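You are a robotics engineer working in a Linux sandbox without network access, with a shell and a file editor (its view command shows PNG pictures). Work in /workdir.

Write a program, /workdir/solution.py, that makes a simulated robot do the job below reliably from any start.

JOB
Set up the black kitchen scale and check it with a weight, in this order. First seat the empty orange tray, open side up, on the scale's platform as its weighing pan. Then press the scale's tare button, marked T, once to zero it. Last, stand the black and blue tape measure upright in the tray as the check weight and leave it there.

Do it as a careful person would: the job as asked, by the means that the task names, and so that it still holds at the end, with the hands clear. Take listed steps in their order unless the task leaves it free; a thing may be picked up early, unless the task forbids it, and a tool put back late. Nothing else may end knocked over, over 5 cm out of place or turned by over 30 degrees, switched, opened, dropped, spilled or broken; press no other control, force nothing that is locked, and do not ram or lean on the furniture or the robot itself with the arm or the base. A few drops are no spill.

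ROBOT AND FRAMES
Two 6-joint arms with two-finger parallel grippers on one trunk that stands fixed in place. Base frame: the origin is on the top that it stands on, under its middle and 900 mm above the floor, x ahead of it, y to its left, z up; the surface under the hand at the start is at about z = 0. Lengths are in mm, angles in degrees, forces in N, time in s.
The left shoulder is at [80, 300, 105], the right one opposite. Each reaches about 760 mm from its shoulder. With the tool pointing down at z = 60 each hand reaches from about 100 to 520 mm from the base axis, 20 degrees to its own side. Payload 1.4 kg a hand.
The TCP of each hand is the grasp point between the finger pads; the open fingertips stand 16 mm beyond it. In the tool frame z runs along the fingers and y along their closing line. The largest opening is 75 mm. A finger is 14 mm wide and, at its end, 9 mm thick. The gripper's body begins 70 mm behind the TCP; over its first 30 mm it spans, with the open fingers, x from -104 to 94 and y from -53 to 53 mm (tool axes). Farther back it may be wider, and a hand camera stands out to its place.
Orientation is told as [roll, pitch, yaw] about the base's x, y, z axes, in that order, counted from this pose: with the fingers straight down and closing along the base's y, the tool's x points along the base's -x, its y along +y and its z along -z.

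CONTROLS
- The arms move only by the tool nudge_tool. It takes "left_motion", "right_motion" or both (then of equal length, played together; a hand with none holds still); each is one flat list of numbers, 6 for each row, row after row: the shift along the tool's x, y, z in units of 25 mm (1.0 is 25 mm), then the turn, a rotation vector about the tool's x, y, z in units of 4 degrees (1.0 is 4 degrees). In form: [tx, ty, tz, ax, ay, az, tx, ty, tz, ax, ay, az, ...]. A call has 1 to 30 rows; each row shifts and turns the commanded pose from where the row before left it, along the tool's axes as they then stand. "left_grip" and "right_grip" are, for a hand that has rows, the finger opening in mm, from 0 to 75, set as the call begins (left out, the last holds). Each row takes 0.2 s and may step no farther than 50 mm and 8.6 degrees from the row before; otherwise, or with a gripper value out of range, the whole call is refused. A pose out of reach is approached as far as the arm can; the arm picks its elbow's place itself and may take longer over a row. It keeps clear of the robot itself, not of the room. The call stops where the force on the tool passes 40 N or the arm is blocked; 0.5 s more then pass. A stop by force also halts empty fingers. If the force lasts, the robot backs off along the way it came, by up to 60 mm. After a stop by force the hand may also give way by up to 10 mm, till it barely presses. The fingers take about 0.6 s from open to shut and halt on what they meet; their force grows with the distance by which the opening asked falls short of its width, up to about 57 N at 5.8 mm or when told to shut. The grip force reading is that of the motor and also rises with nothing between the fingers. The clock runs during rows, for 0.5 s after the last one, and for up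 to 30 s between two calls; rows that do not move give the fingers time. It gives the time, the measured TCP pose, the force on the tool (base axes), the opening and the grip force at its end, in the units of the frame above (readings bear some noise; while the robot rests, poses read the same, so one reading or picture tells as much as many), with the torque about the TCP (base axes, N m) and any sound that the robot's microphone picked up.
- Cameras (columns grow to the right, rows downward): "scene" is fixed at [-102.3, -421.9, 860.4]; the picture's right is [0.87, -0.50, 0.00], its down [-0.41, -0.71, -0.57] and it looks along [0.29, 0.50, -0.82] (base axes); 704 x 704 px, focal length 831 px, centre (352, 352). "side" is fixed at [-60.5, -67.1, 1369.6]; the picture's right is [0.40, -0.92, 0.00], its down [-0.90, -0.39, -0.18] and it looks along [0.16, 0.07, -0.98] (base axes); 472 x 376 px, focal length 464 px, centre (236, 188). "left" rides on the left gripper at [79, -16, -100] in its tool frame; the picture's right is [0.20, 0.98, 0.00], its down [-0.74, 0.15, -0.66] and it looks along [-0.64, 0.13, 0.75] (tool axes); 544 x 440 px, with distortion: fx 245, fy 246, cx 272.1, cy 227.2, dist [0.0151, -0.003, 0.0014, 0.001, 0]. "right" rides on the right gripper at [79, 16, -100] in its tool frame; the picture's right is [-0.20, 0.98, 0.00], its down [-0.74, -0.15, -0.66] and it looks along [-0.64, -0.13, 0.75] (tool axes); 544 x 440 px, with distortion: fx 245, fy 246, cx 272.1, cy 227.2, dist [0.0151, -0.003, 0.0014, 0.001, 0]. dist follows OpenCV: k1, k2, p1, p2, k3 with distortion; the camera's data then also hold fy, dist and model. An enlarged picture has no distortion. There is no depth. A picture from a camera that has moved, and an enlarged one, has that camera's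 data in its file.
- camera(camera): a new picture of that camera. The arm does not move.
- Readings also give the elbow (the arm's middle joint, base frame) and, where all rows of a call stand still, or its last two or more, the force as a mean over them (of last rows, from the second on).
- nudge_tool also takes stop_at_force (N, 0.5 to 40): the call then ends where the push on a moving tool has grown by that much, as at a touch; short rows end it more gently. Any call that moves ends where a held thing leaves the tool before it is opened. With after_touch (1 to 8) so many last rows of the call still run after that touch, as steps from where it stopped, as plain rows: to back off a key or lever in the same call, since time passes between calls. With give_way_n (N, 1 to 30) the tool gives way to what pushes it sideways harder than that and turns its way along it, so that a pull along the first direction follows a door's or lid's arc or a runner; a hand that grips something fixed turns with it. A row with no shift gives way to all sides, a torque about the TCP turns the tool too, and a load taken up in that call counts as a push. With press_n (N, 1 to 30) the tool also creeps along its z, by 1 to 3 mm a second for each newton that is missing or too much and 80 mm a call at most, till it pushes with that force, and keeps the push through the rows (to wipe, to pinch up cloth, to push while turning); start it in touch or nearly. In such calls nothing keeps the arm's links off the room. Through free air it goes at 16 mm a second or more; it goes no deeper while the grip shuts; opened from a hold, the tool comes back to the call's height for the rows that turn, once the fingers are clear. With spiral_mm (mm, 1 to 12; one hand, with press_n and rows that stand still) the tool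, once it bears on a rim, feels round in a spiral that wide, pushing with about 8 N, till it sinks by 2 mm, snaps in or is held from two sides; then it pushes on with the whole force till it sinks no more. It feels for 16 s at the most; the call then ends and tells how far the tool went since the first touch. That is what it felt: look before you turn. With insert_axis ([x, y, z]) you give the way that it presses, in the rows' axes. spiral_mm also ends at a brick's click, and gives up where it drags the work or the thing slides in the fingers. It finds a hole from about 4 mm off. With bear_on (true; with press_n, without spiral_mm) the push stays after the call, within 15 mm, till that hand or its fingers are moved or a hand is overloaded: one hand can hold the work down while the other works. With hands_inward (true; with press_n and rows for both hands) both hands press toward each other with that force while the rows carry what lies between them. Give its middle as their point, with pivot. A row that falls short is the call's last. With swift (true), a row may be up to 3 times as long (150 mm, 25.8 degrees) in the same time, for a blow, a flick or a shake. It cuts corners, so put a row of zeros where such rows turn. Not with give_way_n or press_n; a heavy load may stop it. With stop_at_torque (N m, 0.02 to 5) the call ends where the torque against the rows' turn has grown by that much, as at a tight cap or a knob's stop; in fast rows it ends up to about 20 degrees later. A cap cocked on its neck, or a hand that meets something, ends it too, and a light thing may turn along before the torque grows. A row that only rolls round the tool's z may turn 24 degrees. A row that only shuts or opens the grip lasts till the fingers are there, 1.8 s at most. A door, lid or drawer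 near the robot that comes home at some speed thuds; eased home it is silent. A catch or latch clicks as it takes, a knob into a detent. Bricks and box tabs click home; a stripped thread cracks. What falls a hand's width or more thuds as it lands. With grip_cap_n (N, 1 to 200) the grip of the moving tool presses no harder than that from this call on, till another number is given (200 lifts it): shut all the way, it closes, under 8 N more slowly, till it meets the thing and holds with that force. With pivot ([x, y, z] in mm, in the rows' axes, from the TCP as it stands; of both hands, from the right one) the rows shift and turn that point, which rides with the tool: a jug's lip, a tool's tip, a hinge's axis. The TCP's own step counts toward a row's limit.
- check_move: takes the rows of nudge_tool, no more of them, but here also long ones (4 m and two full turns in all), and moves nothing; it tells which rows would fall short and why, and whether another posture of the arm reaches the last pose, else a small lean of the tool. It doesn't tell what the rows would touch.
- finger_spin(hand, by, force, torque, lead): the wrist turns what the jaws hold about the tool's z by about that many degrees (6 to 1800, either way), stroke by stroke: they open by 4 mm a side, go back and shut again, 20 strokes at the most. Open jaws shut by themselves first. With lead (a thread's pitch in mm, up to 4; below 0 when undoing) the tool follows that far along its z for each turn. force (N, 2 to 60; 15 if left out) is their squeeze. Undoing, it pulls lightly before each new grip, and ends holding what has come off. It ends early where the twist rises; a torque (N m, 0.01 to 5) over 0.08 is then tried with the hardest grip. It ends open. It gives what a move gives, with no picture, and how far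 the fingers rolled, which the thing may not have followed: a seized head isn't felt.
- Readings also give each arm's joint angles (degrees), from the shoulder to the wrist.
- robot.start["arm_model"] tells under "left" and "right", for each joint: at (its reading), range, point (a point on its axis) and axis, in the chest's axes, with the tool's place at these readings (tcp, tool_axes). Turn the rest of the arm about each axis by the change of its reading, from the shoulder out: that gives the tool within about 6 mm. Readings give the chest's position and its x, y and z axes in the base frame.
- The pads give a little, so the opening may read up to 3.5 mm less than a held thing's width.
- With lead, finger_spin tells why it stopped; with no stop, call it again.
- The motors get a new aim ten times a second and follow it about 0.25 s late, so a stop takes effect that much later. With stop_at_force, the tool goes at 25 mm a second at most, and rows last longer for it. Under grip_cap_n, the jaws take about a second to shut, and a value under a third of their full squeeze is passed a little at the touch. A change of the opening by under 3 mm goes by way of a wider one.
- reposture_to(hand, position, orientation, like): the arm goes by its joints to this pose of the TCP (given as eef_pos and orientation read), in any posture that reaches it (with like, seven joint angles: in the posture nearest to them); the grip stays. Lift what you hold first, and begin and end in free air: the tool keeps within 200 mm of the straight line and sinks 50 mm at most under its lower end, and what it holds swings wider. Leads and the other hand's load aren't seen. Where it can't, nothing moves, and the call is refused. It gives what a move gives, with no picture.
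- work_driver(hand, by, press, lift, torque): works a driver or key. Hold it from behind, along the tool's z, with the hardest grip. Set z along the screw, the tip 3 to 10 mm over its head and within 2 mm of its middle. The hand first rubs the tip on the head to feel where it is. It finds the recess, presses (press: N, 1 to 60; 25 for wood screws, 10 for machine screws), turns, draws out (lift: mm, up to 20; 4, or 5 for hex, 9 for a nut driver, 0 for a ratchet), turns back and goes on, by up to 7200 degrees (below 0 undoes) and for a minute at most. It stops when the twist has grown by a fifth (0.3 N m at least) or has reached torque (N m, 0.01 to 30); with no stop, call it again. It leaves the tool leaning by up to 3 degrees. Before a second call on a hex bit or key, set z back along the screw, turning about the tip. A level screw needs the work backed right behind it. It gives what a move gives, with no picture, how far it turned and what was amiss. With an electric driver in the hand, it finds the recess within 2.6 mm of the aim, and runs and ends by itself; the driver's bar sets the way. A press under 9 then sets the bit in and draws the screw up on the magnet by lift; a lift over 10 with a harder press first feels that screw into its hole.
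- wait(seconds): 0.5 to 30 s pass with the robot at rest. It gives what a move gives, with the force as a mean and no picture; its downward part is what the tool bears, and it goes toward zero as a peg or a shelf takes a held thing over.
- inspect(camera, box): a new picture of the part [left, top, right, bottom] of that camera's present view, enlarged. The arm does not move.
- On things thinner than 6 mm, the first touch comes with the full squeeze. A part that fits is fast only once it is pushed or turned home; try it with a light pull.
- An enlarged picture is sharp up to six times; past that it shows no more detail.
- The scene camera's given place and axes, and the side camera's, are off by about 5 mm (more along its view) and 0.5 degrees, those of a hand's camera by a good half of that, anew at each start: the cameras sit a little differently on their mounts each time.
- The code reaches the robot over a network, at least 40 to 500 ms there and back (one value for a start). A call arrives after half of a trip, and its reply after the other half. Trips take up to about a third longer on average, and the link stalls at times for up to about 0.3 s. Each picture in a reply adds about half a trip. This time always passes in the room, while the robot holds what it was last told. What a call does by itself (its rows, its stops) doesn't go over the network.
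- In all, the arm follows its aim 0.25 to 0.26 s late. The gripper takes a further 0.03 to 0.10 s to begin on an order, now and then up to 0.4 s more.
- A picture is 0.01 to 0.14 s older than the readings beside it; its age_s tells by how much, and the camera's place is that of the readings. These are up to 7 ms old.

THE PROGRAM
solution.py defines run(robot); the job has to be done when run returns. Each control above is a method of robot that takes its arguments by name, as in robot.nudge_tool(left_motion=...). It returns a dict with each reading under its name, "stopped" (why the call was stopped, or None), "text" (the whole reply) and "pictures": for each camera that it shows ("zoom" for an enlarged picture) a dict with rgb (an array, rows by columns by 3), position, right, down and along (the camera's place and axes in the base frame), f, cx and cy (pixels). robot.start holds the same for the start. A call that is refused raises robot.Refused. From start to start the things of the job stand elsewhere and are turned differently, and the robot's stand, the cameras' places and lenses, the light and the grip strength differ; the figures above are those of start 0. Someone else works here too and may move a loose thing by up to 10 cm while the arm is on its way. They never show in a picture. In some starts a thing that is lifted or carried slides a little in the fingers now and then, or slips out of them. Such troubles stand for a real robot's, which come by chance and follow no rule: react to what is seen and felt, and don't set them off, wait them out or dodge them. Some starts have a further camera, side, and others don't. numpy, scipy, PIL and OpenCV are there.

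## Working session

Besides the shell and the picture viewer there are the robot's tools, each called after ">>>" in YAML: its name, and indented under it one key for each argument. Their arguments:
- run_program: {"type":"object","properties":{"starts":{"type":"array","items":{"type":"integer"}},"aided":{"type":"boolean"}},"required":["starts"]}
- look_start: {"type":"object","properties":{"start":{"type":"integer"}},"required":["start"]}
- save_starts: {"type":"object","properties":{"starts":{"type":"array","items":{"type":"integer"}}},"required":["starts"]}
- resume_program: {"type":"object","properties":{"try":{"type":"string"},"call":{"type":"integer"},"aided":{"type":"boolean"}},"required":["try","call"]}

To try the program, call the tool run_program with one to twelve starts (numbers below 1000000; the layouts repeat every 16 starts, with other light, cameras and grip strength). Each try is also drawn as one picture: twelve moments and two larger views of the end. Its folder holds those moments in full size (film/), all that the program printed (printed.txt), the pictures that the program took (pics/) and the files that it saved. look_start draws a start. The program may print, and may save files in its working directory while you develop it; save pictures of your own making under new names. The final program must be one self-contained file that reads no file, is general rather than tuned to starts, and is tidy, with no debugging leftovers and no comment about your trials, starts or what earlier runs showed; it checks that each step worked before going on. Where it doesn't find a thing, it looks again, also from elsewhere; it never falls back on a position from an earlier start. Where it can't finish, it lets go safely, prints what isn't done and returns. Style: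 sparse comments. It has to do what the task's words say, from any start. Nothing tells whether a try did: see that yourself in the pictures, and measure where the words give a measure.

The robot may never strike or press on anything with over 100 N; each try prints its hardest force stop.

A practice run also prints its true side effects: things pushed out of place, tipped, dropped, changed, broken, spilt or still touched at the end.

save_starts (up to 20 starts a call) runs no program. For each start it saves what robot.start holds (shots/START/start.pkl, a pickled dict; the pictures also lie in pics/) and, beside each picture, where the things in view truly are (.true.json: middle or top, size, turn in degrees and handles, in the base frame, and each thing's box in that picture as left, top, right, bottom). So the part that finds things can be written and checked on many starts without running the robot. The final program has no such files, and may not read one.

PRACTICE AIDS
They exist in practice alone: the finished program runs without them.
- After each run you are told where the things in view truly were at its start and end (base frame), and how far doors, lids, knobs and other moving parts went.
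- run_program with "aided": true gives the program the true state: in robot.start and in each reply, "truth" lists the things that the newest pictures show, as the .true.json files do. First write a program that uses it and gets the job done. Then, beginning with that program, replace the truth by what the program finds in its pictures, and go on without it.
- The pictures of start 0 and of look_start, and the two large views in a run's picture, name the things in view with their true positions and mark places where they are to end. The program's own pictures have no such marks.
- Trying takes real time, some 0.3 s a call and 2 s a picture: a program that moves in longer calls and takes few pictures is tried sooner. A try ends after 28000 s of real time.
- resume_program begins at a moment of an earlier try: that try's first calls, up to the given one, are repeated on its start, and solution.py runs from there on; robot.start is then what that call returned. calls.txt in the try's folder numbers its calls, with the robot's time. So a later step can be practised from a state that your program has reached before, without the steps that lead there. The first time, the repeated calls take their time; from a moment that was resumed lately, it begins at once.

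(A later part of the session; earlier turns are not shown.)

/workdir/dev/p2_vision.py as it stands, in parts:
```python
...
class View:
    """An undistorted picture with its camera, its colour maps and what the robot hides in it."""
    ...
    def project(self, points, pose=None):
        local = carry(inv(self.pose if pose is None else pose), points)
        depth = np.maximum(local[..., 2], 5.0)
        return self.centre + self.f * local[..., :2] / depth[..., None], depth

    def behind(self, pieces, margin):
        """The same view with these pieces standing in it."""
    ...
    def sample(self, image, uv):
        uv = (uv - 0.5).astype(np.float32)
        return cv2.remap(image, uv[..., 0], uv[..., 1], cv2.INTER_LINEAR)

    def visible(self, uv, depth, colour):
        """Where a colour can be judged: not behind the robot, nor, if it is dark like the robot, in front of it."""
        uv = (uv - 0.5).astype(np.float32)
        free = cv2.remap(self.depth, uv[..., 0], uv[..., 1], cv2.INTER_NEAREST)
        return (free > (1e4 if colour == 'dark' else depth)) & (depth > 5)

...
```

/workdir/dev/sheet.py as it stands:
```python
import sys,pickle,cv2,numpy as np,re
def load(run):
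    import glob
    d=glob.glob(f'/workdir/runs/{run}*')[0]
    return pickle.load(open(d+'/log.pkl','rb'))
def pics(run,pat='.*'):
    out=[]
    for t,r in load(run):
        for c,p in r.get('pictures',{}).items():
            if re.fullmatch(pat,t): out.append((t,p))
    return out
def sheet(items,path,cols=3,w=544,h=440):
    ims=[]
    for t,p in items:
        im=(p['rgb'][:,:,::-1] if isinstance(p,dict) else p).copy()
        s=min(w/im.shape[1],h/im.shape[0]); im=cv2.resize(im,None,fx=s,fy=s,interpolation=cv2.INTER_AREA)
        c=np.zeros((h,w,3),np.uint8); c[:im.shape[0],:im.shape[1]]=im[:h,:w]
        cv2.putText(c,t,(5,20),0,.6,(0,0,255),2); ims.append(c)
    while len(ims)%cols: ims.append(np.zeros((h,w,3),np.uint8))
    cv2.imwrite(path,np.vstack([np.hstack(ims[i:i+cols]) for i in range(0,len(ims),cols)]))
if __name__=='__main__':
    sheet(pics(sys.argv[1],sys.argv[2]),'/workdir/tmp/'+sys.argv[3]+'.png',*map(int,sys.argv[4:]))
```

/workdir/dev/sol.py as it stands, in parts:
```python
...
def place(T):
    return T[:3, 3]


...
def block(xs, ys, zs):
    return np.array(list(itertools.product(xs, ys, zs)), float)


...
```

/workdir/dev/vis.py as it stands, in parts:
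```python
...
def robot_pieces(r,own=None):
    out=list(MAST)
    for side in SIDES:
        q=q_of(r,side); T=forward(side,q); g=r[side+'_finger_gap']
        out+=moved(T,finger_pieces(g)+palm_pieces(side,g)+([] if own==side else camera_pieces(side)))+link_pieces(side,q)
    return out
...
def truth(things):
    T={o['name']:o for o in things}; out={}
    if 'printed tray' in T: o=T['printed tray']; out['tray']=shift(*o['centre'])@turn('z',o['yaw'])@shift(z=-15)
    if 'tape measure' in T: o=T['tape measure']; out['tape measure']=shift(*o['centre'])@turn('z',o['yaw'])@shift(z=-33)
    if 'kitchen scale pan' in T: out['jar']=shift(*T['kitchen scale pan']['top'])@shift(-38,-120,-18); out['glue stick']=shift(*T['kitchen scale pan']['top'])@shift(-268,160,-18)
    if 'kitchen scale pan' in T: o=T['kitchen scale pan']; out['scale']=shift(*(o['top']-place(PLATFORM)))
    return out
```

View /workdir/tmp/a.png

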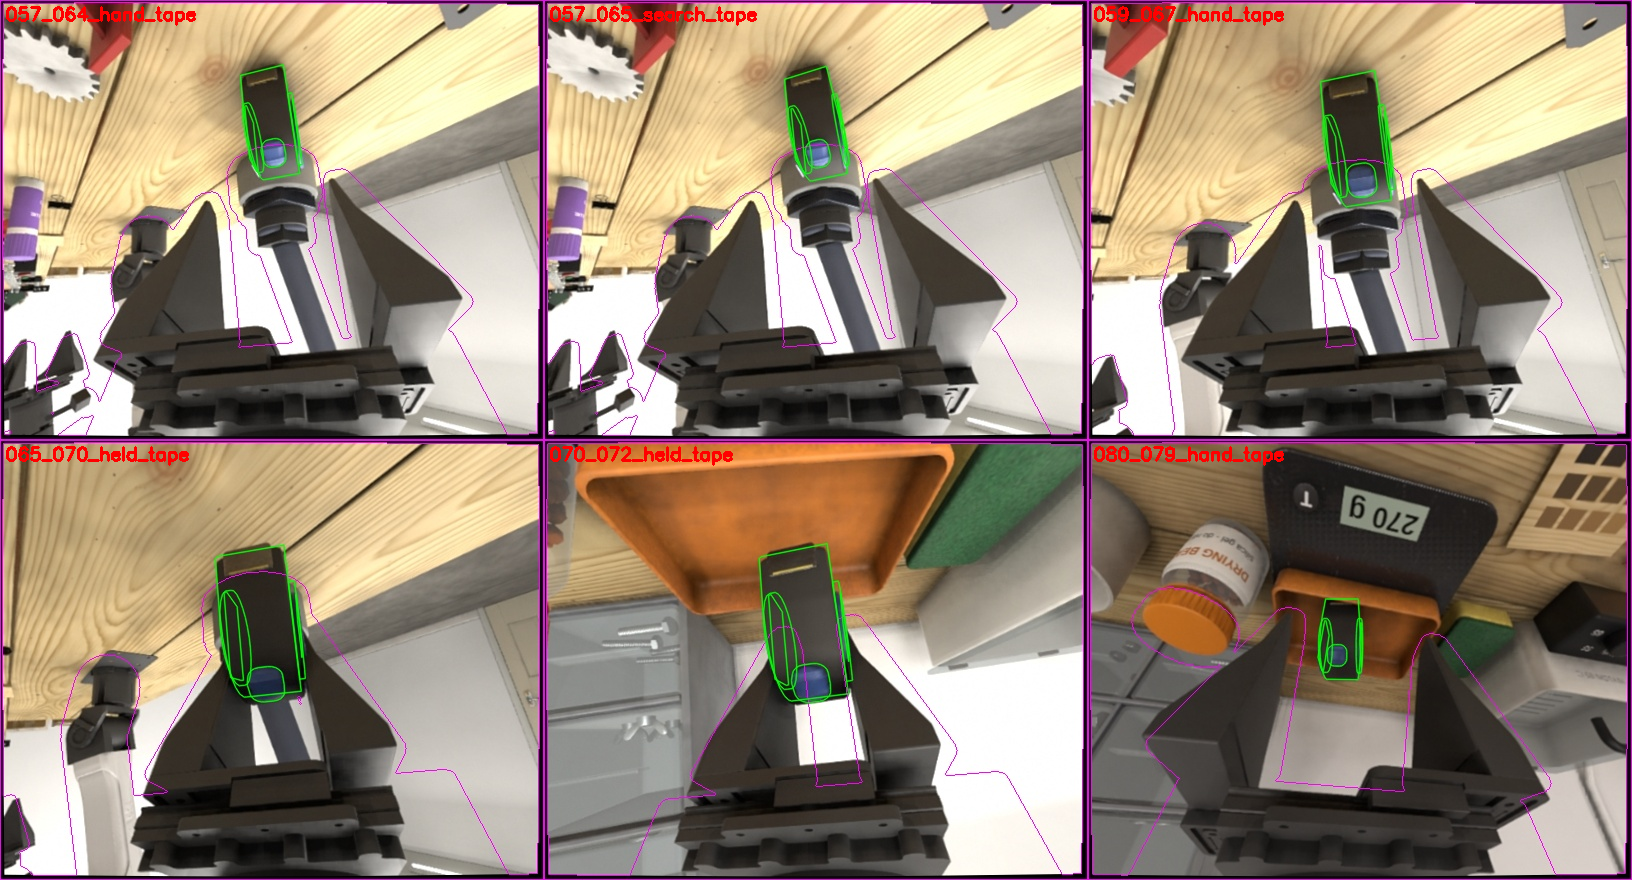

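```bash
cd /workdir/dev
python3 - <<'E'
from vis import *
def logs(v):
    r,g,b=np.moveaxis(np.log(cv2.GaussianBlur(v.rgb.astype(np.float32),(0,0),0.7)+2),2,0); return np.stack([r-g,b-g,g],2)-v.tone
np.set_printoptions(precision=2)
for i in range(0,32,2):
    s=pickle.load(open(f'../shots/{i}/start.pkl','rb')); th=json.load(open(f'../shots/{i}/pics/000_side.true.json'))['things']; tr=truth(th)
    cl=[o for o in th if 'cloth' in o['name']]
    line=f'{i}'
    for cam in ('scene','side','left','right'):
        v=View(s['pictures'][cam]).behind(robot_pieces(s,cam),4); L=logs(v)
        for nm,c in (('S',place(tr['scale'])+(18,0,18)),('C',np.array(cl[0].get('centre',cl[0].get('top'))) if cl else None)):
            if c is None: continue
            P=(c+block(np.arange(-45,46,10),np.arange(-45,46,10),(0,)))[None]
            uv,d=v.project(P); ok=v.visible(uv,d,'dark')[0]
            if ok.sum()>20:
                x=v.sample(L.astype(np.float32),uv)[0][ok]; line+=f' {cam[:2]}{nm} {np.median(x[:,1]-x[:,0]):.2f}/{np.median(x[:,2]):.1f}'
    print(line)
E
```

```text
0 scS 0.41/-1.1 siS 0.39/-1.2 leS 0.48/-1.4
2 scS 0.46/-1.4 scC 0.84/-0.4 siS 0.41/-1.2 leS 0.49/-1.2 riC 0.88/-0.1
4 scS 0.42/-0.9 siS 0.39/-1.2 leS 0.49/-1.1
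6 scS 0.42/-0.9 scC 0.82/-0.5 siS 0.33/-1.4 siC 0.76/-0.4 leS 0.48/-1.2 riC 0.86/-0.1
8 scS 0.38/-1.4 siS 0.41/-1.1 leS 0.47/-1.1
10 scS 0.40/-1.4 siS 0.40/-1.3 leS 0.49/-1.1
12 scS 0.44/-1.1 scC 0.84/-0.4 siS 0.38/-1.5 siC 0.81/-0.4 leS 0.50/-1.2 riC 0.86/-0.1
14 scS 0.43/-0.9 siS 0.26/-1.3 riS 0.42/-0.7
16 scS 0.43/-1.0 siS 0.41/-1.1 leS 0.49/-1.2
18 scS 0.43/-0.9 scC 0.82/-0.5 siS 0.41/-1.2 riC 0.87/-0.2
20 scS 0.45/-1.0 siS 0.40/-1.4 leS 0.49/-1.2
22 scS 0.43/-1.0 siS 0.38/-1.3 siC 0.77/-0.4 leS 0.50/-1.2 riC 0.85/-0.1
24 siS 0.37/-1.5 leS 0.48/-1.2
26 scS 0.42/-1.4 siS 0.38/-1.3 leS 0.47/-1.2
28 scS 0.43/-1.0 scC 0.84/-0.4 siS 0.42/-1.2 siC 0.81/-0.4 leS 0.50/-1.2 riC 0.87/-0.1
30 scS 0.43/-0.9 siS 0.38/-1.4 riS -0.79/-0.0
```

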